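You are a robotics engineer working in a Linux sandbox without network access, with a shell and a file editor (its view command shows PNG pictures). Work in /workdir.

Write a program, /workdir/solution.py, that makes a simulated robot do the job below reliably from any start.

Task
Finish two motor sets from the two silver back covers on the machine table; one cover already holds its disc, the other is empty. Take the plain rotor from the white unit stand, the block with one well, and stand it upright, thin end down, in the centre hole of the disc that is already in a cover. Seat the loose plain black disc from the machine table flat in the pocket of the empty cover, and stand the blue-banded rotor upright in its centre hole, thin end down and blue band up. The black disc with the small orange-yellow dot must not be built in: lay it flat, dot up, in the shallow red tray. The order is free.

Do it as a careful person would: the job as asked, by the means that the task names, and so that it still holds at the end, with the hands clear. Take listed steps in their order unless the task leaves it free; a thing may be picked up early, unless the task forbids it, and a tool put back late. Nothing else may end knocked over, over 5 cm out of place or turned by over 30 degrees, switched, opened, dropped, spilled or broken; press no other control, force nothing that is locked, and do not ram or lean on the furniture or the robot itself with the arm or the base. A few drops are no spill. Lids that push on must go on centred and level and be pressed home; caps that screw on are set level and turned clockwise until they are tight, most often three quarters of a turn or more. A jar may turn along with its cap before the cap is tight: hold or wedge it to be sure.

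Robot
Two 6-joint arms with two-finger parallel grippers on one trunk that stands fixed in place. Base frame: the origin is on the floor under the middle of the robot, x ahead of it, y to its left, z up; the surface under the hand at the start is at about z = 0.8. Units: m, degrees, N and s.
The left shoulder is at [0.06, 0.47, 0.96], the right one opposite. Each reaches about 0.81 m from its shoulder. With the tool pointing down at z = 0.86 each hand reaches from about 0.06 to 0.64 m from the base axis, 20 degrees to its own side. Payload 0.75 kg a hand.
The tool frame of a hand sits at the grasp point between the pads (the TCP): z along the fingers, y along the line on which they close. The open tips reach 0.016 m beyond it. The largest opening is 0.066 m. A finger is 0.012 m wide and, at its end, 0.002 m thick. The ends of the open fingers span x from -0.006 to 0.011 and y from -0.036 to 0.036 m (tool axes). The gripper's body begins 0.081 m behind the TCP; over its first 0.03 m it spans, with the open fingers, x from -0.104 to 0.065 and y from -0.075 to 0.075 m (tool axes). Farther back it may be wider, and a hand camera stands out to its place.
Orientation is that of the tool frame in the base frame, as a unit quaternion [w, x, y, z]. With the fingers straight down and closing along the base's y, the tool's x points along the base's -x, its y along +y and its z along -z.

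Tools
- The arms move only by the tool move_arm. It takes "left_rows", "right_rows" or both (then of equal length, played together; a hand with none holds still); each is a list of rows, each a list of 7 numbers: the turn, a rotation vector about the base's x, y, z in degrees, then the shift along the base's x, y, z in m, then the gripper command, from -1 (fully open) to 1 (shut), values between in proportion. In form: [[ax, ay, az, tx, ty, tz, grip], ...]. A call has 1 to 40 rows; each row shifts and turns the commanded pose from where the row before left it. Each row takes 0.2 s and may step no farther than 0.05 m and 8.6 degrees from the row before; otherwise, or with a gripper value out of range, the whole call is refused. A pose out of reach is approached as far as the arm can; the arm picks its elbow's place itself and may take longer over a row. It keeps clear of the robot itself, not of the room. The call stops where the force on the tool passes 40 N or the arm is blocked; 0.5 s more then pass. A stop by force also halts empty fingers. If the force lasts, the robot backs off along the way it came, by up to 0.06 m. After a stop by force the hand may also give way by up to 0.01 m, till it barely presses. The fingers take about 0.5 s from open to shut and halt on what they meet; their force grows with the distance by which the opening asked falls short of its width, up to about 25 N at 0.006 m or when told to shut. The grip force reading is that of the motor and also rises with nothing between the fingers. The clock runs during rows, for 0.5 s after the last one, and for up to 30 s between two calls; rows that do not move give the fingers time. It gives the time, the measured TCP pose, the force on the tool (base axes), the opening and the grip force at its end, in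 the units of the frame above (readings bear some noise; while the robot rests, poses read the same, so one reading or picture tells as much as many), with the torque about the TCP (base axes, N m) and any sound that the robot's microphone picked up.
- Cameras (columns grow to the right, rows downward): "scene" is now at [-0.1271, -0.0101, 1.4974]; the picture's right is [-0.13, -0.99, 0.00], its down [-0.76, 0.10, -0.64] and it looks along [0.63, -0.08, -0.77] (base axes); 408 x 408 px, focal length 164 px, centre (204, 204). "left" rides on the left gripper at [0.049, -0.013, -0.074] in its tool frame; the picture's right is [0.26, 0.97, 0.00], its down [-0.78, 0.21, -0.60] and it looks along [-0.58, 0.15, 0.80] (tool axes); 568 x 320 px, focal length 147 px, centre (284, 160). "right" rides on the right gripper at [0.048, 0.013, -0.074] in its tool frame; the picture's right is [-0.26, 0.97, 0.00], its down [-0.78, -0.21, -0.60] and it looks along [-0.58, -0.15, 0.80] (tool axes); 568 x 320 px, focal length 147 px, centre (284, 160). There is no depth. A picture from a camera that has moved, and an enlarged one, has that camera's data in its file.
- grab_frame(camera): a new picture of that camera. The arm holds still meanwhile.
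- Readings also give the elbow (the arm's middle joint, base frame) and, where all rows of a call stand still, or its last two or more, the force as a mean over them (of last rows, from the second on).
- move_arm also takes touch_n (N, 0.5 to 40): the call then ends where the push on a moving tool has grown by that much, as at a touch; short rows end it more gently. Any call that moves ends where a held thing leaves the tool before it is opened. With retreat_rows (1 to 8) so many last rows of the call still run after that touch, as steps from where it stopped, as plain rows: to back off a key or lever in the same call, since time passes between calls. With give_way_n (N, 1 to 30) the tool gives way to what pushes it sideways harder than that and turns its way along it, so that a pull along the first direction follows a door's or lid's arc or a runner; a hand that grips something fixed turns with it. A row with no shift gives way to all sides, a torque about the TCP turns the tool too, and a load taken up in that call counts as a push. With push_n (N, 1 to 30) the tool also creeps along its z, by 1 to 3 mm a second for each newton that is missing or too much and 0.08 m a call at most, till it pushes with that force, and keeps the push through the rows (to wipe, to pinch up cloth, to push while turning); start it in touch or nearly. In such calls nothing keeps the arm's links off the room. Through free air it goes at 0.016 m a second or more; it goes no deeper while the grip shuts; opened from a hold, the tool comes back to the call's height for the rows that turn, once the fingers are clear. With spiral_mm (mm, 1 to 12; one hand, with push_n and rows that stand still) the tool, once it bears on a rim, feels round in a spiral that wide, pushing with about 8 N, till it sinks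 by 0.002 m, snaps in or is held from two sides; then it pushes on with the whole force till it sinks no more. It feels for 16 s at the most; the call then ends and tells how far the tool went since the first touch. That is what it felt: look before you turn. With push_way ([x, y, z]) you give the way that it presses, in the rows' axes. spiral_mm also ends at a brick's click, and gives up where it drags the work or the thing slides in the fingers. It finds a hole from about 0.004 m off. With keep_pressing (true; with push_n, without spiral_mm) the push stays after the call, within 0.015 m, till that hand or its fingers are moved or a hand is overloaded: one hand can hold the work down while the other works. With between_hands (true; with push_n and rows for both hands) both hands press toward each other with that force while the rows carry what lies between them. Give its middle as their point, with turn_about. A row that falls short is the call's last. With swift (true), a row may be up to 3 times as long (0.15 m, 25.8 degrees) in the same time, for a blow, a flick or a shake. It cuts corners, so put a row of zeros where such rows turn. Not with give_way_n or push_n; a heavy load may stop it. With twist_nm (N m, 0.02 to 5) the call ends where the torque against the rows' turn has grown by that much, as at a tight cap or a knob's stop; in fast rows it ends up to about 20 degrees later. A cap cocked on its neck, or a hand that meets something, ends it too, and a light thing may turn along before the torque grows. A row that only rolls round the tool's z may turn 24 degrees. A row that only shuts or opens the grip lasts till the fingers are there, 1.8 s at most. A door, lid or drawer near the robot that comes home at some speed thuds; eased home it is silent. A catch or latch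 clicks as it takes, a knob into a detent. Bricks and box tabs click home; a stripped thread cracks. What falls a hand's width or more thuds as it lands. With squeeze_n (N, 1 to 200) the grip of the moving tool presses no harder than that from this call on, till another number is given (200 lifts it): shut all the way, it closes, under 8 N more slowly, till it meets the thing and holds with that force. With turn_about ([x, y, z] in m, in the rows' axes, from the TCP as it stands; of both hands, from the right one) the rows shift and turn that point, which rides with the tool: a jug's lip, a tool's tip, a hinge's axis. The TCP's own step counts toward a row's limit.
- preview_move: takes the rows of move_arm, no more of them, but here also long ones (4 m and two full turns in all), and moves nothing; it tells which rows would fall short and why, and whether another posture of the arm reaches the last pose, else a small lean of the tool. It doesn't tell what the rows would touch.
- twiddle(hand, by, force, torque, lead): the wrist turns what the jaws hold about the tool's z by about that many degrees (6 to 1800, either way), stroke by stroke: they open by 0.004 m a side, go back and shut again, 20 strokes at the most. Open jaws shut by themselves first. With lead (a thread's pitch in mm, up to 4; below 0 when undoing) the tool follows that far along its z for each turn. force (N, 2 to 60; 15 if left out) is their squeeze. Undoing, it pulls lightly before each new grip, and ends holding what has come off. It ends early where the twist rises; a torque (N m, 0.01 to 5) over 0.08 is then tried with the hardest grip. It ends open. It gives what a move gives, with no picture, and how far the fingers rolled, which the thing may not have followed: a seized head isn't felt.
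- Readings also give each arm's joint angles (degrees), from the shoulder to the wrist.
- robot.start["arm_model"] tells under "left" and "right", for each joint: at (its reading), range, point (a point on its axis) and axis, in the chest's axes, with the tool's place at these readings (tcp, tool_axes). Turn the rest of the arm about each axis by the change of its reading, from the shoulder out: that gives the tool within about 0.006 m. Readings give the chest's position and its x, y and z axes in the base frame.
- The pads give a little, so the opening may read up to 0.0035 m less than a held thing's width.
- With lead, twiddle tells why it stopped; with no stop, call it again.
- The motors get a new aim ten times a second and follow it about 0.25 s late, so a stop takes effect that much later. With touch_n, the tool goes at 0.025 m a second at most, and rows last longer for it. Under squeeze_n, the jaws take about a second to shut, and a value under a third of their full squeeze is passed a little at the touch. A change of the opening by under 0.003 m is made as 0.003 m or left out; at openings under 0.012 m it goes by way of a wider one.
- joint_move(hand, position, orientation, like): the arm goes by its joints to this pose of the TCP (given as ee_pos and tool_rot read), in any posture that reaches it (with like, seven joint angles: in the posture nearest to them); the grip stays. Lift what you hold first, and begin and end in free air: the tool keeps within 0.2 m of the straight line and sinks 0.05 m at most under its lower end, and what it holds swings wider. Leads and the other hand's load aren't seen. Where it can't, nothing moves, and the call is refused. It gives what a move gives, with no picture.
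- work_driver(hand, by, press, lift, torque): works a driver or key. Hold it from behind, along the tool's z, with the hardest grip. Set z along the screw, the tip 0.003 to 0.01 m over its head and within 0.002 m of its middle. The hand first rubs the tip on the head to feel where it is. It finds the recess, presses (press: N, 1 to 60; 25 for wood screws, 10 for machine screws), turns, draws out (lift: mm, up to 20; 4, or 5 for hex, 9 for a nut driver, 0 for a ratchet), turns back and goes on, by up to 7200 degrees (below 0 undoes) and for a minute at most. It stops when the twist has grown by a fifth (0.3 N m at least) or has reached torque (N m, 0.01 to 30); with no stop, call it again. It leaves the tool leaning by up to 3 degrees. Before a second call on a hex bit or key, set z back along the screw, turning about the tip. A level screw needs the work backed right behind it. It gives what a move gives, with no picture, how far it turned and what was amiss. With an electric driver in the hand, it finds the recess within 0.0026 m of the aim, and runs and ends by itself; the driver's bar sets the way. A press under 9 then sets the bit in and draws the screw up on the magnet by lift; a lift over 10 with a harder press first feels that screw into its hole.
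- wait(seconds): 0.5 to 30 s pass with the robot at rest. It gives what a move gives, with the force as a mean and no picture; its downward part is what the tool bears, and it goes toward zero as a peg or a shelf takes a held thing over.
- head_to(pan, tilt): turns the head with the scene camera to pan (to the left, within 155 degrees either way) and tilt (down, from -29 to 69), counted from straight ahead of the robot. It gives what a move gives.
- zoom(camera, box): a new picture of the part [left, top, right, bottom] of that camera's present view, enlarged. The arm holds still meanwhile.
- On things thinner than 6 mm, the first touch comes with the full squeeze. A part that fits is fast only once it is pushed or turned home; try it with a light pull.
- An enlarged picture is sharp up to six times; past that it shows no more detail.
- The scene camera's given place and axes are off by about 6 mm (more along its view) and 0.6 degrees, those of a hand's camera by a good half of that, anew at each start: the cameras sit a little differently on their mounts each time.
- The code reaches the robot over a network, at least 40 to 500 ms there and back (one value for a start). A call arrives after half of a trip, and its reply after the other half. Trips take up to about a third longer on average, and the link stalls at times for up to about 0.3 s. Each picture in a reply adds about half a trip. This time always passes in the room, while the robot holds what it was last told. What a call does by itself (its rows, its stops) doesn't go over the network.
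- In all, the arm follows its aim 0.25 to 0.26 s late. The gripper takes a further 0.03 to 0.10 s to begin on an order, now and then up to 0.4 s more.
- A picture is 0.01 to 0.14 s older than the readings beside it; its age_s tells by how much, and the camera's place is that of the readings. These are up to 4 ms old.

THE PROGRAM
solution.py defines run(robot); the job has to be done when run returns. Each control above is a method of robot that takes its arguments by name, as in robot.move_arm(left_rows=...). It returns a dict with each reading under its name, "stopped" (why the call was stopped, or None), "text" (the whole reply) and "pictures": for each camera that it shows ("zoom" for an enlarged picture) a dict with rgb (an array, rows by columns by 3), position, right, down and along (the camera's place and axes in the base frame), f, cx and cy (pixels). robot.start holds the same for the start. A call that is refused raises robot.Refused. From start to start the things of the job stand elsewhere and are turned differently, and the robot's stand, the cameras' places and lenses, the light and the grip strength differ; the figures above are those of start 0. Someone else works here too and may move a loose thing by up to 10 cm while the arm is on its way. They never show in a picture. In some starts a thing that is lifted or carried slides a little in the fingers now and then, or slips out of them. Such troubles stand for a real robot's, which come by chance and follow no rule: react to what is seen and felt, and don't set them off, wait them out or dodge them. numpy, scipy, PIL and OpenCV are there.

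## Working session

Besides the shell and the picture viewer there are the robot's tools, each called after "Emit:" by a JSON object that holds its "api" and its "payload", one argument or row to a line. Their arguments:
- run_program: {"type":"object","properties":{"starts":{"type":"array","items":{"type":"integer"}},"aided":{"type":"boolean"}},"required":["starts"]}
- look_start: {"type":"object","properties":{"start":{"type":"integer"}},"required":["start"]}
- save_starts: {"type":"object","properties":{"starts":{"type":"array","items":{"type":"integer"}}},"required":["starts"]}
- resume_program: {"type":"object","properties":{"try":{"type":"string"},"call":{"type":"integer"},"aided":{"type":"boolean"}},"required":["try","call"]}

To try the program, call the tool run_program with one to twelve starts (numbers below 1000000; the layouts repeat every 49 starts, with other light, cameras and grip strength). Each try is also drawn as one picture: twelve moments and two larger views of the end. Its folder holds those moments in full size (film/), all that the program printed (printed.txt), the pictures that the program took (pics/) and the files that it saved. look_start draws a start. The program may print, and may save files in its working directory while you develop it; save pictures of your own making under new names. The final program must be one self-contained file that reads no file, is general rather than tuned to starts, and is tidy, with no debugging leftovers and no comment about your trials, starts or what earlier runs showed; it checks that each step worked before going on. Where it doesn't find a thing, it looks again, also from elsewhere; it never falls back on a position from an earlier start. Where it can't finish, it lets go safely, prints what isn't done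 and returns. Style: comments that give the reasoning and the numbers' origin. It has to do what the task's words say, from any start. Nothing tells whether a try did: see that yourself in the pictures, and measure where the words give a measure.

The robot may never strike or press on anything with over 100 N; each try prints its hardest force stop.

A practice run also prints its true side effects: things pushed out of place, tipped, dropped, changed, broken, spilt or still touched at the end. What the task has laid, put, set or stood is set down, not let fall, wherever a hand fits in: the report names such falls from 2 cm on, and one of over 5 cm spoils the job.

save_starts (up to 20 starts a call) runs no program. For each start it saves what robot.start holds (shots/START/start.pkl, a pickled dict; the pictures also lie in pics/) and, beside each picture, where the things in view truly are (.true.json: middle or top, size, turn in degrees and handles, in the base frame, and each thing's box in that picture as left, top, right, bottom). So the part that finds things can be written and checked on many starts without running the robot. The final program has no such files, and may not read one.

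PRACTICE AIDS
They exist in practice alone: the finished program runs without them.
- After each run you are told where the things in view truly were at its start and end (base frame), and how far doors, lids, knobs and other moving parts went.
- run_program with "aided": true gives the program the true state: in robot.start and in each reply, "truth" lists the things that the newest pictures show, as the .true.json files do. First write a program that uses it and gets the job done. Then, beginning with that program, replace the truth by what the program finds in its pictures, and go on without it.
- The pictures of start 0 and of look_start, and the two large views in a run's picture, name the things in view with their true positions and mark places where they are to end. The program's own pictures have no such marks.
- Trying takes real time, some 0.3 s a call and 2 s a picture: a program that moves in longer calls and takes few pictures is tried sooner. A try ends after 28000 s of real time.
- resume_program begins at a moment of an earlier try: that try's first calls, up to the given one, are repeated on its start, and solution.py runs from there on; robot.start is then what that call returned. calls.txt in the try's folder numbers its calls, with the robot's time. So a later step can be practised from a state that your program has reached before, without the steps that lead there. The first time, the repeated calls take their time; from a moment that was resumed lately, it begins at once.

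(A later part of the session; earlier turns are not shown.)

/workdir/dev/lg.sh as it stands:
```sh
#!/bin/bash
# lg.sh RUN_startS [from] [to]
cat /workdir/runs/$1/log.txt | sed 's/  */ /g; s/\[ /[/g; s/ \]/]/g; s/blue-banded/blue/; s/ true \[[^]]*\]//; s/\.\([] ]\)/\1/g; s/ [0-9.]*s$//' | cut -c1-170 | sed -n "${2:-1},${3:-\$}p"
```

```bash
cd /workdir/dev && ./lg.sh 056_start183 | awk '/TAKE dotted/{f=1} f' | grep -v -E "scene (stand|filled|empty|plain)|fingers (left|right)" | cut -c1-190 | head -150
```

```text
 202.3 c96 TAKE dotted disc right lean 25
 207.8 c97 jaws 66 -> 66.0
 211.6 c98 travel right to [299.4 20.8 884.2] miss [-0.6 -1.3 -2.5 -0.3 0.5 0] q [58.9 29.9 85.2 19.3 45.8 -38.4] zero [0.4 -0.2 0.4 -1 -1.1 -2.8]
 211.6 c99 v056 right dotted disc ok f228 sup 0.99 n 103 sur 1.4 err [2 0.3 -0.2] tilt 0.0/0
 211.6 c100 v057 right stand ok f230 sup 0.97 n 38 sur 1.9 err [3.1 0.5 -0] tilt 0.1/0
 211.6 c101 v058 right filled cover ok f368 sup 0.85 n 23 sur 1.1 err [2.1 0.8 0] tilt 0.1/0
 211.6 c101 v059 right built-in disc FAIL f368 None err [1.1 0.8 0.5] tilt 0.1/0
 211.6 c101 v060 right plain rotor ok f368 sup 0.75 n 52 sur 1.9 err [1.5 1 0.3] tilt 0.6/0
 216.9 c102 line miss [-0.8 1 -1.9 -0.2 0] F [3 6 -4] over -3.2
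 216.9 c103 v061 right dotted disc ok f191 sup 1.00 n 104 sur 0.8 err [1.1 0.1 -0.2] tilt 0.0/0
 219.5 c104 edge miss [0.8 0.2 2.1 0 -0.1] F [2 2 -1]
 221.9 c105 line miss [-0.2 -1.5 -1.7 -0.3 0.1] F [-3 -4 -3] over -3.2
 221.9 c106 v062 right dotted disc ok f188 sup 1.00 n 98 sur 0.6 err [1 -0 -0.2] tilt 0.0/0
 224.6 c107 edge miss [1.2 0.2 1.1 -0.2 -0.9] F [8 14 -2]
 226.3 c108 edge miss [0.6 -0.3 0.4 -0.7 -1.1] F [5 6 -2]
 228.2 c109 jaws 0 -> 59.3
 228.2 c110 v063 right dotted disc HELD ok f461 sup 0.97 n 90 sur 0.5 err [1.4 -0.4 0.3] tilt 0.4/0
 228.2 c110 taken; grip error [0.5 0.2 0.3 -1.1 0.2 -0]
 228.2 c110 SET dotted disc
 232.6 c111 line miss [-1.1 0.5 3.1 0.4 0] F [-2 -2 -3] over -2.5
 232.6 c112 v064 right dotted disc HELD ok f476 sup 0.99 n 92 sur 0.1 err [1.4 0.3 0.7] tilt 0.2/0
 232.6 c112 relieved q [60 31.9 86.6 17.4 41.4 -37.7] over -2.5 limit 10.7
 240.2 c113 PRINT the right arm stopped: stopped in row 25 (right hand): the held thing left the tool; the commanded pose is now the measured one
 240.2 c113 PRINT the dotted disc is not in the fingers, which read 0 mm
 242.0 c114 jaws 14 -> 13.9
 248.1 c115 travel right to [330 -440 1040] miss [1 1.9 -1.7 0.1 0.3 -0] q [6.3 -15.6 110.5 0.9 86.3 9.7] zero [0.3 -0.3 0.5 -0.7 -1.1 -3.1]
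 248.1 c124 v066 scene tray FAIL f1037 None err [4.8 0.4 -0] tilt 0.0/0
 248.1 c124 v069 scene blue rotor ok f1037 sup 0.66 n 116 sur 0.5 err [2.9 -0 -0] tilt 90.0/90
 248.1 c124 find tray Tray err [44.5 -17.3 0] tilt 0.1/0
 248.1 c124 find dotted disc Disc err [6.5 0.5 0.8] tilt 0.1/177
 248.1 c124 STOCK done [1, 1, 0, 0]
 248.1 c124 PRINT no hand can bring the dotted disc to its place
 248.1 c133 v072 scene tray ok f1037 sup 1.00 n 78 sur 0.9 err [44.3 -17.2 0] tilt 0.1/0
 248.1 c133 v075 scene blue rotor ok f1037 sup 0.66 n 116 sur 0.5 err [2.9 -0.1 -0] tilt 90.0/90
 248.1 c133 find dotted disc Disc err [6.4 0.5 0.8] tilt 0.1/177
 248.1 c133 STOCK done [1, 1, 0, 0]
 248.1 c133 PRINT no hand can bring the dotted disc to its place
 248.1 c142 v078 scene tray ok f1037 sup 1.00 n 78 sur 0.9 err [44.1 -17.2 0] tilt 0.1/0
 248.1 c142 v081 scene blue rotor ok f1037 sup 0.66 n 116 sur 0.5 err [2.9 -0.1 -0] tilt 89.9/90
 248.1 c142 find dotted disc Disc err [6.3 0.5 0.8] tilt 0.1/177
 248.1 c142 STOCK done [1, 1, 0, 0]
 248.1 c142 TAKE blue rotor right lean 55
 290.9 c143 jaws 54 -> 54.1
 298.4 c144 travel right to [451.5 -302.1 914.4] miss [-3.1 -0.9 -0.3 -0.1 0.3 -0.2] q [18 40.7 63.2 11.8 110.6 22] zero [0.3 -0.3 0.5 -0.8 -1.1 -3.1]
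 298.4 c145 v083 right blue rotor ok f313 sup 0.69 n 129 sur 2.0 err [2.8 -1.1 -0] tilt 90.0/90
 298.4 c146 v084 right empty cover ok f742 sup 0.77 n 24 sur 1.2 err [2.6 -0 -0.1] tilt 0.1/0
 298.4 c146 v085 right plain disc FAIL f742 None err [2.7 0.2 0.5] tilt 0.1/0
 302.8 c147 line miss [0.9 0.4 -1 -0 0] F [5 1 -3] over -2.8
 302.8 c148 v086 right blue rotor ok f236 sup 0.66 n 120 sur 1.6 err [2.6 -0.8 -0] tilt 90.0/90
 306.8 c149 line miss [0.2 0.4 -0.5 0 0.1] F [-2 -1 -3] over -2.8
 306.8 c150 v087 right blue rotor ok f167 sup 0.74 n 126 sur 1.2 err [2.6 -0.8 -0.1] tilt 90.0/90
 309.4 c151 jaws 0 -> 39.3
 309.4 c152 v088 right blue rotor HELD ok f159 sup 0.73 n 103 sur 1.0 err [2.6 -0.9 -0.3] tilt 89.3/90
 309.4 c152 taken; grip error [-1.9 0.2 0.5 0.1 0.8 -0]
 309.4 c152 SET blue rotor
 309.4 c152 DRAG [-30 -0 -0]
 313.4 c153 line miss [1.6 -1.5 0.4 0 -0.4] F [7 3 -4] over -2.4
 313.4 c154 v089 right blue rotor HELD ok f160 sup 0.72 n 101 sur 0.6 err [2 -0.6 -0.5] tilt 89.0/90
 318.1 c155 line miss [-0.4 -0.4 3.1 0 -0.6] F [8 2 -8] over -0.8
 318.1 c156 v090 right blue rotor HELD ok f160 sup 0.73 n 102 sur 0.6 err [2.8 -0.4 -1.5] tilt 89.1/90
 318.1 c156 relieved q [19.1 38.4 76.7 10.6 98.3 19] over -0.8 limit 10.7
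 323.4 c157 PRINT the right arm stopped: stopped in row 14 (right hand): the held thing left the tool; the commanded pose is now the measured one
 323.4 c157 PRINT the blue rotor is not in the fingers, which read 0 mm
 325.2 c158 jaws 14 -> 13.9
 331.2 c159 travel right to [330 -440 1040] miss [-0.3 -0.1 -6.4 0 0.6 -0.4] q [6 -15.6 111.5 0.5 85.4 10.1] zero [0.2 -0.3 0.5 -0.4 -0.8 -3.5]
 331.2 c168 v092 scene tray ok f1037 sup 1.00 n 78 sur 0.8 err [4.2 0.3 0.1] tilt 0.1/0
 331.2 c168 v095 scene dotted disc ok f1037 sup 0.79 n 82 sur 0.7 err [3.3 0.8 2.1] tilt 2.9/177
 331.2 c168 find blue rotor BlueRotor err [2.6 -0.3 0] tilt 90.0/90
 331.2 c168 STOCK done [1, 1, 0, 0]
 331.2 c168 TAKE blue rotor right lean 60
 346.8 c169 jaws 54 -> 54.1
 352.7 c170 travel right to [405.2 -381.9 914.6] miss [-2.2 -1.5 -2.7 -0.2 0.7 0.2] q [12 25.4 88.6 3.8 97.2 9.7] zero [0.2 -0.3 0.5 -0.4 -0.8 -3.5]
 352.7 c171 v097 right blue rotor ok f314 sup 0.75 n 141 sur 1.4 err [2.8 -0.3 -0] tilt 90.0/90
 356.2 c172 line miss [0.8 0.1 -0.8 0 -0.1] F [3 0 -3] over -4.1
 356.2 c173 v098 right blue rotor ok f237 sup 0.76 n 137 sur 0.9 err [2.9 -0.6 -0] tilt 90.0/90
 360.2 c174 line miss [0.5 0.2 0.4 0 -0.1] F [10 3 -3] over -4.0
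 360.2 c175 v099 right blue rotor ok f170 sup 0.67 n 117 sur 0.7 err [2.6 -0.6 -0] tilt 90.0/90
 362.8 c176 edge miss [0.4 0.2 2.5 -0 0] F [4 1 0]
 364.6 c177 edge miss [0.1 0.4 1.9 -0 0.1] F [12 3 1]
 366.4 c178 jaws 0 -> 39.6
 366.4 c179 v100 right blue rotor HELD ok f161 sup 0.71 n 103 sur 0.7 err [2.7 -0.5 -0.2] tilt 90.1/90
 366.4 c179 taken; grip error [-1.8 0.3 0 0 0 0]
 366.4 c179 SET blue rotor
 371.0 c180 line miss [-1 0.1 0.3 0 -0.1] F [-4 0 -9] over -1.9
 371.0 c181 v101 right blue rotor HELD ok f162 sup 0.73 n 106 sur 0.7 err [2.8 -0.7 -0.9] tilt 89.7/90
 371.0 c181 relieved q [12 29.4 91.8 4.2 89.2 10.1] over -1.9 limit 10.7
 379.4 c182 travel right to [434.2 -182.5 918.5] miss [-0.1 0.1 -4.1 -0.2 0.3 0.2] q [16.8 22.6 108.9 75.8 59.4 -118.9] zero [0.2 -0.3 0.5 -0.4 -0.8 -3.5]
 379.4 c183 v102 right blue rotor HELD ok f163 sup 0.67 n 97 sur 0.4 err [0.4 0.8 2.4] tilt 0.5/0
 379.4 c184 v103 right empty cover ok f504 sup 0.77 n 20 sur 1.9 err [0.9 0 -0] tilt 0.1/0
 379.4 c184 v104 right plain disc FAIL f504 None err [1 -0.8 0.5] tilt 0.1/0
 379.4 c185 v105 right filled cover FAIL f629 None err [1.8 0.7 0] tilt 0.0/0
 379.4 c185 v106 right built-in disc FAIL f629 None err [0.8 0.7 0.5] tilt 0.0/0
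 379.4 c185 v107 right plain rotor FAIL f629 sup 0.21 n 23 sur 0.8 err [1.6 0.2 0.2] tilt 0.2/0
 384.1 c186 line miss [0.3 0 0.2 0.1 -0.1] F [4 2 -9] over -1.7
 384.1 c187 v108 right blue rotor HELD ok f163 sup 0.66 n 99 sur 0.9 err [1.3 1 0.4] tilt 0.8/0
 384.1 c188 v109 right empty cover ok f493 sup 0.81 n 26 sur 0.4 err [0.7 -0.1 -0] tilt 0.1/0
 384.1 c188 v110 right plain disc ok f493 sup 1.00 n 19 sur 0.7 err [0.7 -0.9 0.6] tilt 0.1/0
 384.1 c189 v113 scene blue rotor HELD ok f1037 sup 0.78 n 105 sur 1.3 err [2.3 0.1 0.5] tilt 0.3/0
 388.3 c190 edge miss [0 0.2 -0.7 0.2 -0] F [6 0 -9]
 390.1 c191 dip miss [-0.7 -0 0 -0.1 0.9] F [8 1 -12]
 391.8 c192 edge miss [-0.4 -0.5 0.2 -0.2 -0.1] F [10 1 -12]
 393.6 c193 edge miss [-1.1 -0.7 -0.1 -0.4 -0.2] F [1 0 -12]
 395.4 c194 edge miss [0.2 -0.1 0.4 -0.2 -0.7] F [12 2 -11]
 397.2 c195 dip miss [-0.9 -0.8 -0.1 -0.6 0.2] F [5 0 -12]
 399.6 c196 line miss [-0 1 3 0.2 0] F [-1 1 -9] over -1.6
 401.4 c197 jaws 54 -> 53.6
 405.1 c198 line miss [-0.8 1.6 3.9 0.3 -0.6] F [5 1 1] over -4.8
 405.1 c199 v114 right empty cover ok f214 sup 0.81 n 34 sur 0.9 err [1.3 0.9 0] tilt 0.0/0
 405.1 c199 v115 right plain disc ok f214 sup 0.92 n 22 sur 2.8 err [1.9 1.1 0.5] tilt 0.1/0
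 405.1 c199 v116 right blue rotor ok f214 sup 0.65 n 107 sur 2.8 err [1.6 -0.1 0.5] tilt 0.3/0
 405.1 c200 v117 right blue rotor ok f283 sup 0.67 n 110 sur 2.1 err [1.7 -0 0.5] tilt 0.4/0
 405.1 c200 PRINT no hand can bring the dotted disc to its place
 414.6 c201 travel right to [330 -440 1040] miss [-0.8 -1.1 -1.8 -0.1 0.4 -0.2] q [5.9 -16 110.8 0.3 86.4 9.9] zero [0.2 -0.3 0.5 -0.3 -1 -3.6]
 414.6 c210 v119 scene tray ok f1037 sup 1.00 n 78 sur 0.8 err [4 0.2 0.1] tilt 0.1/0
 414.6 c210 v122 scene blue rotor ok f1037 sup 0.79 n 106 sur 2.1 err [2.4 0.5 0.3] tilt 0.3/0
 414.6 c210 find dotted disc Disc err [5.4 -0.1 0.8] tilt 0.1/177
 414.6 c210 STOCK done [1, 1, 0, 1]
 414.6 c210 PRINT no hand can bring the dotted disc to its place
 414.6 c219 v125 scene tray ok f1037 sup 1.00 n 78 sur 0.7 err [4 0.2 0.1] tilt 0.2/0
 414.6 c219 v128 scene blue rotor ok f1037 sup 0.80 n 107 sur 1.4 err [2.4 0.5 0.3] tilt 0.3/0
 414.6 c219 find dotted disc Disc err [5.4 -0.1 0.8] tilt 0.1/177
 414.6 c219 STOCK done [1, 1, 0, 1]
 414.6 c219 PRINT no hand can bring the dotted disc to its place
 414.6 c228 v131 scene tray ok f1037 sup 1.00 n 78 sur 0.7 err [3.9 0.3 0.1] tilt 0.2/0
 414.6 c228 v134 scene blue rotor ok f1037 sup 0.81 n 108 sur 1.1 err [2.4 0.5 0.2] tilt 0.3/0
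 414.6 c228 find dotted disc Disc err [-40.3 12.6 35.4] tilt 3.7/177
 414.6 c228 STOCK done [1, 1, 0, 1]
 414.6 c228 TAKE dotted disc right lean 35
 455.0 c229 jaws 66 -> 65.6
 468.1 c231 travel right to [701.2 -236.1 922.7] miss [-0.3 -1.4 -5.5 -0.4 0.8 -0.1] q [21.2 55.2 33.7 -5.6 61.3 10.6] zero [0.2 -0.3 0.5 -0.3 -1 -3.6]
 468.1 c232 v136 right dotted disc FAIL f196 sup 0.35 n 36 sur 5.0 err [-40.3 12.6 35.4] tilt 3.7/177
 468.1 c233 v137 right dotted disc FAIL f181 sup 0.32 n 33 sur 3.5 err [-40.3 12.6 35.4] tilt 3.7/177
 468.1 c233 PRINT the right camera does not show the dotted disc where it should be
 481.8 c235 travel right to [330 -440 1040] miss [1.9 1.5 8.3 0.2 -1.2 0] q [6.3 -16.6 109.5 0.4 86.7 10.1] zero [0.2 -0.3 0.5 -0.3 -1 -3.6]
 481.8 c244 v139 scene tray ok f1037 sup 1.00 n 78 sur 0.6 err [4.2 0.1 0.1] tilt 0.2/0
 481.8 c244 v142 scene blue rotor ok f1037 sup 0.81 n 109 sur 1.0 err [2.4 0.5 0.2] tilt 0.2/0
 481.8 c244 find dotted disc Disc err [-40.1 12.5 35.4] tilt 3.7/177
 481.8 c244 STOCK done [1, 1, 0, 1]
 481.8 c244 TAKE dotted disc right lean 35
 496.2 c245 jaws 66 -> 65.6
 509.2 c247 travel right to [701.5 -236.2 922.7] miss [-1.4 0.3 -1.8 0.1 0 -0.1] q [21.3 53.9 35.8 -5.4 59.7 10.8] zero [0.2 -0.3 0.5 -0.3 -1 -3.6]
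 509.2 c248 v144 right dotted disc FAIL f197 sup 0.36 n 37 sur 5.1 err [-40.1 12.5 35.4] tilt 3.7/177
 509.2 c249 v145 right dotted disc FAIL f182 sup 0.32 n 33 sur 3.4 err [-40.1 12.5 35.4] tilt 3.7/177
 509.2 c249 PRINT the right camera does not show the dotted disc where it should be
 522.6 c251 travel right to [330 -440 1040] miss [-0.1 -0.3 -2.4 -0.1 0.6 -0.1] q [6.1 -15.7 110.7 0.4 86.3 9.9] zero [0.2 -0.3 0.5 -0.3 -1 -3.6]
 522.6 c260 v147 scene tray ok f1037 sup 1.00 n 78 sur 0.6 err [4.3 0 0.1] tilt 0.2/0
 522.6 c260 v150 scene blue rotor ok f1037 sup 0.81 n 108 sur 1.0 err [2.4 0.5 0.2] tilt 0.2/0
 522.6 c260 find dotted disc Disc err [-40 12.4 35.5] tilt 3.7/177
 522.6 c260 STOCK done [1, 1, 0, 1]
 522.6 c260 PRINT Not done: the dotted disc is not seen in place in the tray.
```

View /workdir/runs/056_start183/film.png

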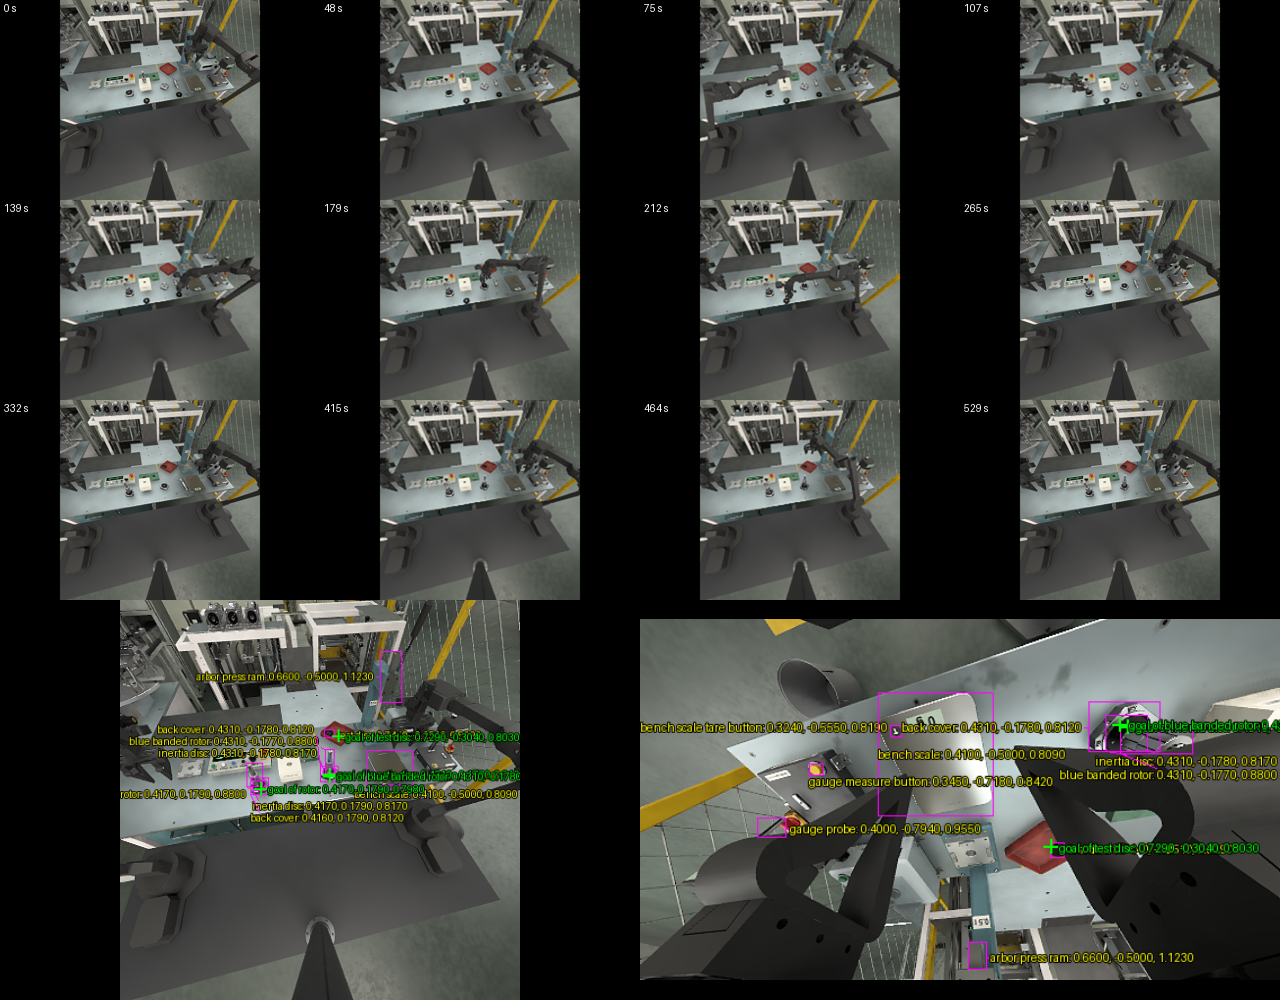

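```bash
cd /workdir/dev && cat t40.py | head -40; sed -n '/^class Tray/,/^class /p' parts/30_shapes.py; sed -n '/^class Gripper/,$p' parts/30_shapes.py; sed -n '/^class Disc/,/^class /p' parts/30_shapes.py | head -40; ls ../runs/056_start183/ | grep -E "v1(3[67]|4[45])"; python3 mont.py /tmp/m.png 2 1 ../runs/056_start183/v136.png ../runs/056_start183/v145.png
```

```text
from t39 import *
def synth(seed):
    rng = np.random.default_rng(seed); st = pickle.load(open('../shots/0/start.pkl','rb')); J = Job(type('R', (), dict(start=st, Refused=Exception))); W = J.world
    off = np.array([rng.choice([0, .05]), rng.choice([-.05, 0, .05]), 0]); W.front = .263 + off[0]
    def put(th, c, yaw=None): th.put(frame(off + (c[0], c[1], 0), rot((rng.uniform(0, 6.3) if yaw is None else yaw) * UP)) @ th.family.resting, np.zeros(6))
    put(W.stand, (.477, .065), 0); put(W.tray, (rng.uniform(.61, .71), rng.uniform(-.29, -.22))); put(W.filled_cover, (.415, .23), 0)
    put(W.empty_cover, (rng.uniform(.43, .48), rng.uniform(-.14, -.055))); put(W.blue_rotor, (.442, -.253), 0)
    W.built_in_disc.put(W.filled_cover.pose @ Cover.seat, np.zeros(6), host=W.filled_cover); W.plain_rotor.put(W.stand.pose @ Stand.seat, np.zeros(6))
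    for th, ys in (W.plain_disc, (-.2, -.05)), (W.dotted_disc, (-.11, .17)):
        while True:
            put(th, (rng.uniform(.3, .39), rng.uniform(*ys)))
            if W.is_free(th, th.pose, .012): break
    return J, rng, off, put
if __name__ == '__main__':
  for s in range(int(sys.argv[1]), int(sys.argv[2]), 2):
    J, rng, off, put = synth(s); row = []; W = J.world
    for th in J.anchors:
        if len(sys.argv) > 3:
            if th.family is not Rotor: finish(J, th); continue
            while True:
                put(th, (rng.uniform(.3, .52), rng.uniform(-.33, .05) if th is W.blue_rotor else rng.uniform(-.1, .4)))
                if W.is_free(th, th.pose, .0): break
            row.append('%s yaw %.0f' % (th.place[:2], bearing(th.pose[:3, 2]) / DEG))
        row.append(describe(J, th)); finish(J, th)
    print(s, off[:2], ' | '.join(row), flush=True)
class Tray(Shape):
    """Shallow red tray. Origin: the middle of its foot."""

    HALF, TOP, FLOOR, WALL = np.array([78, 73]) * MM, 30 * MM, 4 * MM, 4 * MM
    colour, spots = "red", patch([20, 40, 60], 10 * MM)
    yaws, cell, resting = np.arange(0, 180, 10) * DEG, 0.06, frame((0, 0, TABLE_Z))
    rim = prism_rim(rectangle(*HALF), TOP, REDDER)
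    rim = rim[(np.abs(rim[:, :2]) < HALF - 10 * MM).any(1)]     # the corners are round

    @classmethod
    def outline(cls, eye):
        return wall_outline(cls.rim, cls.TOP, eye) * ([1] * 6 + [-1] * 3 + [1])

    @classmethod
    def holds(cls, pose):
        """Whether a disc at this pose is in the tray. Beside it, it would be far farther out."""
        return (np.abs(pose[:2, 3]) < cls.HALF - Disc.RADIUS / 2).all() and pose[2, 3] < cls.TOP

    @classmethod
    def gap(cls, points):
        """From the wall, taken 10 mm thicker outward so that no finger seems to fit through it."""
        beyond = gap_from(np.abs(points[:, :2]) - cls.HALF)
        return gap_from(np.maximum(beyond - 10 * MM, -beyond - cls.WALL), points[:, 2] - cls.TOP)


class Gripper:
class Gripper:
    """The hand in its tool frame; a finger's y counts outward from its pad."""

    TIP, TIP_X = 15.5 * MM, (-4 * MM, 6.4 * MM)
    POINT = frame((np.mean(TIP_X), 0, TIP))     # the end of the shut fingers
    PAD = 3 * MM * UP                           # where a rotor's axis passes between them
    # The three straight edges of a fingertip that the hand's camera sees, and their outsides.
    EDGES = np.array([[(6.44, 2.09, 15), (10.34, 10.77, -5), (1, 0, 0)],
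                      [(5, 0, 15.42), (-2.5, 0, 15.5), (0, -0.5, 1)],
                      [(-3.96, 0.11, 14), (-11.4, 2.14, -6), (-1, -0.5, 0)]]) * MM
    TAPER = np.array([[(-4, 0, 15.5), (-4, 2, 15.5), (6.4, 2, 15.5), (6.4, 0, 15.5)],
                      [(-27, 4, -55), (-27, 30, -55), (20, 31, -55), (20, 4, -55)]]) * MM
    # With its bow and its slide, this is what a finger hides from the camera.
    HULL = np.vstack([*TAPER, np.array([(20, 41, -41), (22, 50, -66), (-27, 0, -80)]) * MM])
    # Spheres of 12 mm that fill the body, the bracket behind it and the camera.
    BODY = np.array([(*point, 12) for point in itertools.chain(
        itertools.product((-23, 0, 23), range(-63, 64, 21), (-87, -105, -122)),
        itertools.product((-92, -70, -48), (-18, 0, 18), (-97, -122)),
        itertools.product((40, 54), (-15, 0, 15), (-78, -95)))]) * MM

    @staticmethod
    def on_both(points, opening):
        return [(points + [0, opening / 2, 0]) * [1, side, 1] for side in (1, -1)]

    @classmethod
    def outline(cls, opening):
        return np.vstack([segment(*(line + [0, opening / 2, 0]) * [1, side, 1], 10, outward * [1, side, 1], BRIGHTER)
                          for side in (1, -1) for line, outward in zip(cls.EDGES[:, :2], cls.EDGES[:, 2])])

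    @classmethod
    def fingers(cls, opening):
        """Points along the fingers' edges."""
        shares = np.array([0, 0.06, 0.12, 0.2, 0.3, 0.4, 0.55, 0.7, 0.85, 1])[:, None, None]
        corners = cls.TAPER[0] + shares * (cls.TAPER[1] - cls.TAPER[0])
        points = np.concatenate([corners, (corners + np.roll(corners, 1, 1)) / 2]).reshape(-1, 3)
        return np.vstack(cls.on_both(points, opening))


class Disc(Shape):
    """Black disc with a bright hub. Its origin is the middle of its top face."""

    RADIUS, THICKNESS, HUB, MASS = 29.5 * MM, 9 * MM, 9 * MM, 0.15
    cylinders = [(-THICKNESS, 0, RADIUS)]
    colour, spots, sure = "black", patch(range(12, 28, 2), 0), 0.8
    rim, hub = ring(RADIUS, 0, 64, BRIGHTER), ring(HUB, 0, 40, BRIGHTER, -1)
    resting, underside = frame((0, 0, TABLE_Z + THICKNESS)), frame(-THICKNESS * UP, rot([np.pi, 0, 0]))

    @classmethod
    def outline(cls, eye):
        return np.vstack([wall_outline(cls.rim, cls.THICKNESS, eye), cls.hub])

    @classmethod
    def has_dot(cls, view, pose):
        return view.share("yellow", apply(pose, cls.spots)) > 0.006     # it is a fiftieth of the face


class SeatedDisc(Disc):
v136.pkl
v136.png
v137.pkl
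v137.png
v144.pkl
v144.png
v145.pkl
v145.png
```

View /tmp/m.png

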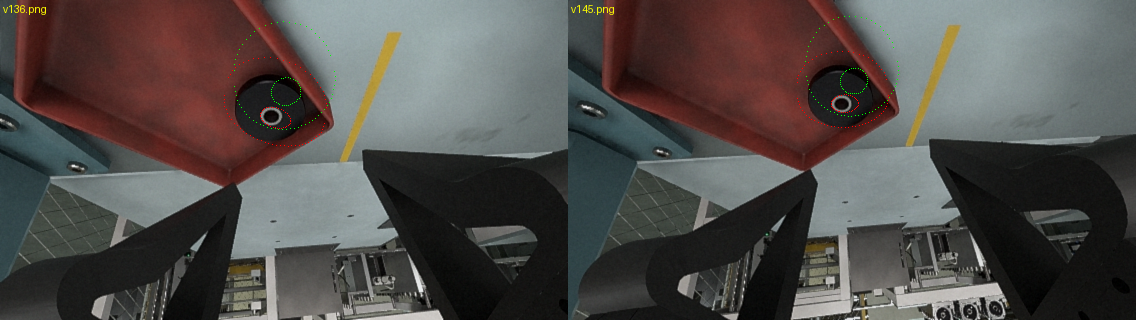

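```bash
cd /workdir/dev && sed -n '/^class Rotor/,/^class Blue/p' parts/30_shapes.py | head -30; sed -n '/^class Shape/,/^class /p' parts/30_shapes.py; cat t39.py; cat x_jam.py; grep -n "def attitude" -A8 parts/10_geometry.py; grep -n "def upright_at" -A6 parts/10_geometry.py
```

```text
class Rotor(Shape):
    """Stepped steel shaft. Origin: the middle of its thick body; z points from the thin end."""

    FOOT, RADIUS, MASS = -67 * MM, 20 * MM, 0.65
    cylinders = (np.array([(0, 24, 6), (24, 30, 8.5), (30, 36, 12), (36, 98, 20), (98, 104, 11),
                           (104, 160, 9.5)]) * MM + [FOOT, FOOT, 0])
    yaws, resting = np.arange(0, 360, 5) * DEG, frame((0, 0, TABLE_Z + RADIUS), rot([0, np.pi / 2, 0]))
    foot, on_foot = frame(FOOT * UP), frame(-FOOT * UP)     # the foot in the rotor's frame, and the reverse
    misfit = 0.03       # as the light falls, the end plates show one edge or the other
    # The chamfered foot, two steps, the body's ends and the chamfered top; the seams in the body.
    rims, seams = (np.vstack([ring(radius * MM, (height - 67) * MM, count, ANY_EDGE) for height, radius, count in rings])
                   for rings in ([(0, 5, 16), (24, 8.5, 12), (30, 12, 12), (36, 20, 24), (98, 20, 24), (160, 8.5, 12)],
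                                 [(38.2, 20, 20), (67, 20, 24), (95.8, 20, 20)]))
    flank = np.vstack([segment(np.array([radius, 0, bottom + MM]), np.array([radius, 0, top - MM]), count, UP, 0)
                       for (bottom, top, radius), count in zip(cylinders, (12, 2, 2, 18, 1, 12))])

    @classmethod
    def outline(cls, eye):
        radii, heights = cls.flank[:, :1], cls.flank[:, 2:3]
        grazing = np.arccos(np.minimum(radii / np.hypot(eye[0], eye[1]), 1))
        rows = [cls.rims, cls.seams] if np.linalg.norm(eye) < 0.25 else [cls.rims]      # too fine from afar
        for angles in (bearing(eye) - grazing, bearing(eye) + grazing):     # where the sight grazes it
            outward = np.c_[np.cos(angles), np.sin(angles), 0 * angles]
            rows.append(edge_rows(radii * outward + heights * UP, UP, outward, ANY_EDGE))
        return np.vstack(rows)

    @classmethod
    def heights_for(cls, width):
        """Heights on the axis, about 12 mm apart, at which the rotor is nearest to this width."""
        misses = np.abs(2 * cls.cylinders[:, 2] - width)
class Shape:
    """cylinders hide what is behind them; colour is found at the points of spots; misfit is the
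    share by which a fitted outline may be off in size.

    A search tries the turns in yaws, up to the angle after which the shape repeats, and ends at
    a support of sure. It slides one outline over a whole cell of the table; the taller the shape,
    the smaller the cell has to be for top and foot to stay within 1 mm of their places.
    """

    cylinders, colour, spots, misfit = [], None, None, 0.003
    yaws, sure, cell = [0.0], 0.58, 0.12

    @classmethod
    def bare(cls, rows, pose, screens=()):
        """The rows that a camera sees past the shape itself and past screens (pose, cylinders)."""
        eye = inverse(pose)[:3, 3]
        for into, cylinders in [(np.eye(4), cls.cylinders), *screens]:
            rows = rows[~behind(cylinders, apply(into, rows[:, :3]), apply(into, eye))]
        return rows

    @classmethod
    def edges(cls, pose, screens=()):
        return cls.bare(cls.outline(inverse(pose)[:3, 3]), pose, screens)

    @classmethod
    def has_colour(cls, view, pose, screens=()):
        return not cls.colour or view.share(cls.colour, apply(pose, cls.bare(cls.spots, pose, screens))) > 0.4

    @classmethod
    def gap(cls, points):
        radii, z = np.hypot(points[:, 0], points[:, 1]), points[:, 2]
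        return np.min([gap_from(radii - radius, np.maximum(bottom - z, z - top))
                       for bottom, top, radius in cls.cylinders], 0)

    @classmethod
    def surface(cls):
        """Points that stand for the shape when it is carried."""
        return np.vstack([radius * circle(12) + z * UP for *ends, radius in cls.cylinders for z in ends])


class Disc(Shape):
# plans on the true layouts
from t25 import *
import json
def world_of(s):
    st = pickle.load(open(f'../shots/{s}/start.pkl','rb')); J = Job(type('R', (), dict(start=st, Refused=Exception))); W = J.world
    T = json.load(open(glob.glob(f'../shots/{s}/**/*scene*.true.json', recursive=True)[0])); T = T if isinstance(T, list) else T['things']
    by = lambda n: [t for t in T if t['name'] == n]
    blue = by('blue banded rotor'); covers = sorted(by('back cover'), key=lambda t: -t['centre'][1]); discs = sorted(by('inertia disc'), key=lambda t: -t['centre'][2])
    if not (blue and len(covers) == 2 and len(discs) == 2 and by('test disc') and by('red reject tray')): return None
    off = np.array([blue[0]['centre'][0] - .455, blue[0]['centre'][1] + .253, 0])
    def put(th, c, yaw=0): th.put(frame((c[0], c[1], 0), rot(yaw * DEG * UP)) @ th.family.resting, np.zeros(6))
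    put(W.stand, off + (.477, .065, 0)); put(W.tray, by('red reject tray')[0]['top'], by('red reject tray')[0]['yaw'])
    put(W.filled_cover, covers[0]['centre'], covers[0]['yaw']); put(W.empty_cover, covers[1]['centre'], covers[1]['yaw'])
    put(W.plain_disc, discs[1]['centre']); put(W.dotted_disc, by('test disc')[0]['centre']); put(W.blue_rotor, off + (.442, -.253, 0))
    W.built_in_disc.put(W.filled_cover.pose @ Cover.seat, np.zeros(6), host=W.filled_cover); W.plain_rotor.put(W.stand.pose @ Stand.seat, np.zeros(6))
    return J
def finish(J, th):
    W = J.world
    if th is W.plain_rotor: th.put(W.filled_cover.pose @ Rotor.on_foot, np.zeros(6), host=W.filled_cover)
    if th is W.plain_disc: th.put(W.empty_cover.pose @ Cover.seat, np.zeros(6), host=W.empty_cover); th.is_seated = True
    if th is W.dotted_disc: th.put(shifted(W.tray.pose, .013 * UP), np.zeros(6), host=W.tray)
def describe(J, th):
    P = J.planner; t = time.process_time(); berth = J.berth_of(th); plan = P.plan(th, berth)
    if not plan: return 'NONE %.0fs' % (time.process_time() - t)
    (arm, grip, stance), spare = plan
    tk = P.best_stance(arm, th, th.pose, grip)[0]; se, ch = P.best_choice(arm, th, grip, spare or berth); ov = lambda p: arm.overload(arm.joints_for(p @ grip), th)
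    return '%s%d %.0f/%.0f' % (arm.side[0], np.arccos(-grip[2, 2]) / DEG + .5, tk, se) + (' ov %.1f/%.1f' % (ov(th.pose @ stance), ov((spare or berth).pose(ch))) if th.family is Rotor else '') + (' d%s' % (P.way_in(arm, th, th.pose, grip)[1][:2] * 1e3).round() if is_lying(th, th.pose) else '') + (' VIA %s %.0fs' % (spare.poses[0][:2, 2:].T.ravel(), time.process_time() - t) if spare else '')
if __name__ == '__main__':
  for s in range(int(sys.argv[1]), 40, 2):
    J = world_of(s)
    if not J: continue
    row = []
    for th in J.anchors: row.append(describe(J, th)); finish(J, th)
    print(s, ' | '.join(row), flush=True)
_ins = Job.insert
def _i(self, arm, disc, goal, look):
    old = arm.line; state = dict(first=True)
    def line(part, goal, step=10 * MM, *a, **k):
        if k.get('free') is False and state['first']:
            state['first'] = False
            t = arm.held; t.base = t.base @ frame(6 * MM * UP); _log('JAM'); part = t.local @ Rotor.foot
        return old(part, goal, step, *a, **k)
    arm.line = line
    try: return _ins(self, arm, disc, goal, look)
    finally: del arm.line
Job.insert = _i
102:def attitude(heading, lean):
103-    """Tool axes with the fingers leaning from straight down toward a heading, the jaws level.
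104-
105-    With a positive lean the hand's camera is on the low side and looks under what is held.
106-    """
107-    return rot(heading * UP) @ rot([0, -lean, 0]) @ np.diag([-1.0, 1.0, -1.0])
108-
109-
110-def bearing(v):
88:def upright_at(pose):
89-    """A frame with the base's axes at the origin of a pose, in that pose's coordinates."""
90-    return frame(axes=pose[:3, :3].T)
91-
92-
93-def twist_between(start, end):
94-    return np.r_[end[:3, 3] - start[:3, 3], rotvec(end[:3, :3] @ start[:3, :3].T)]
```

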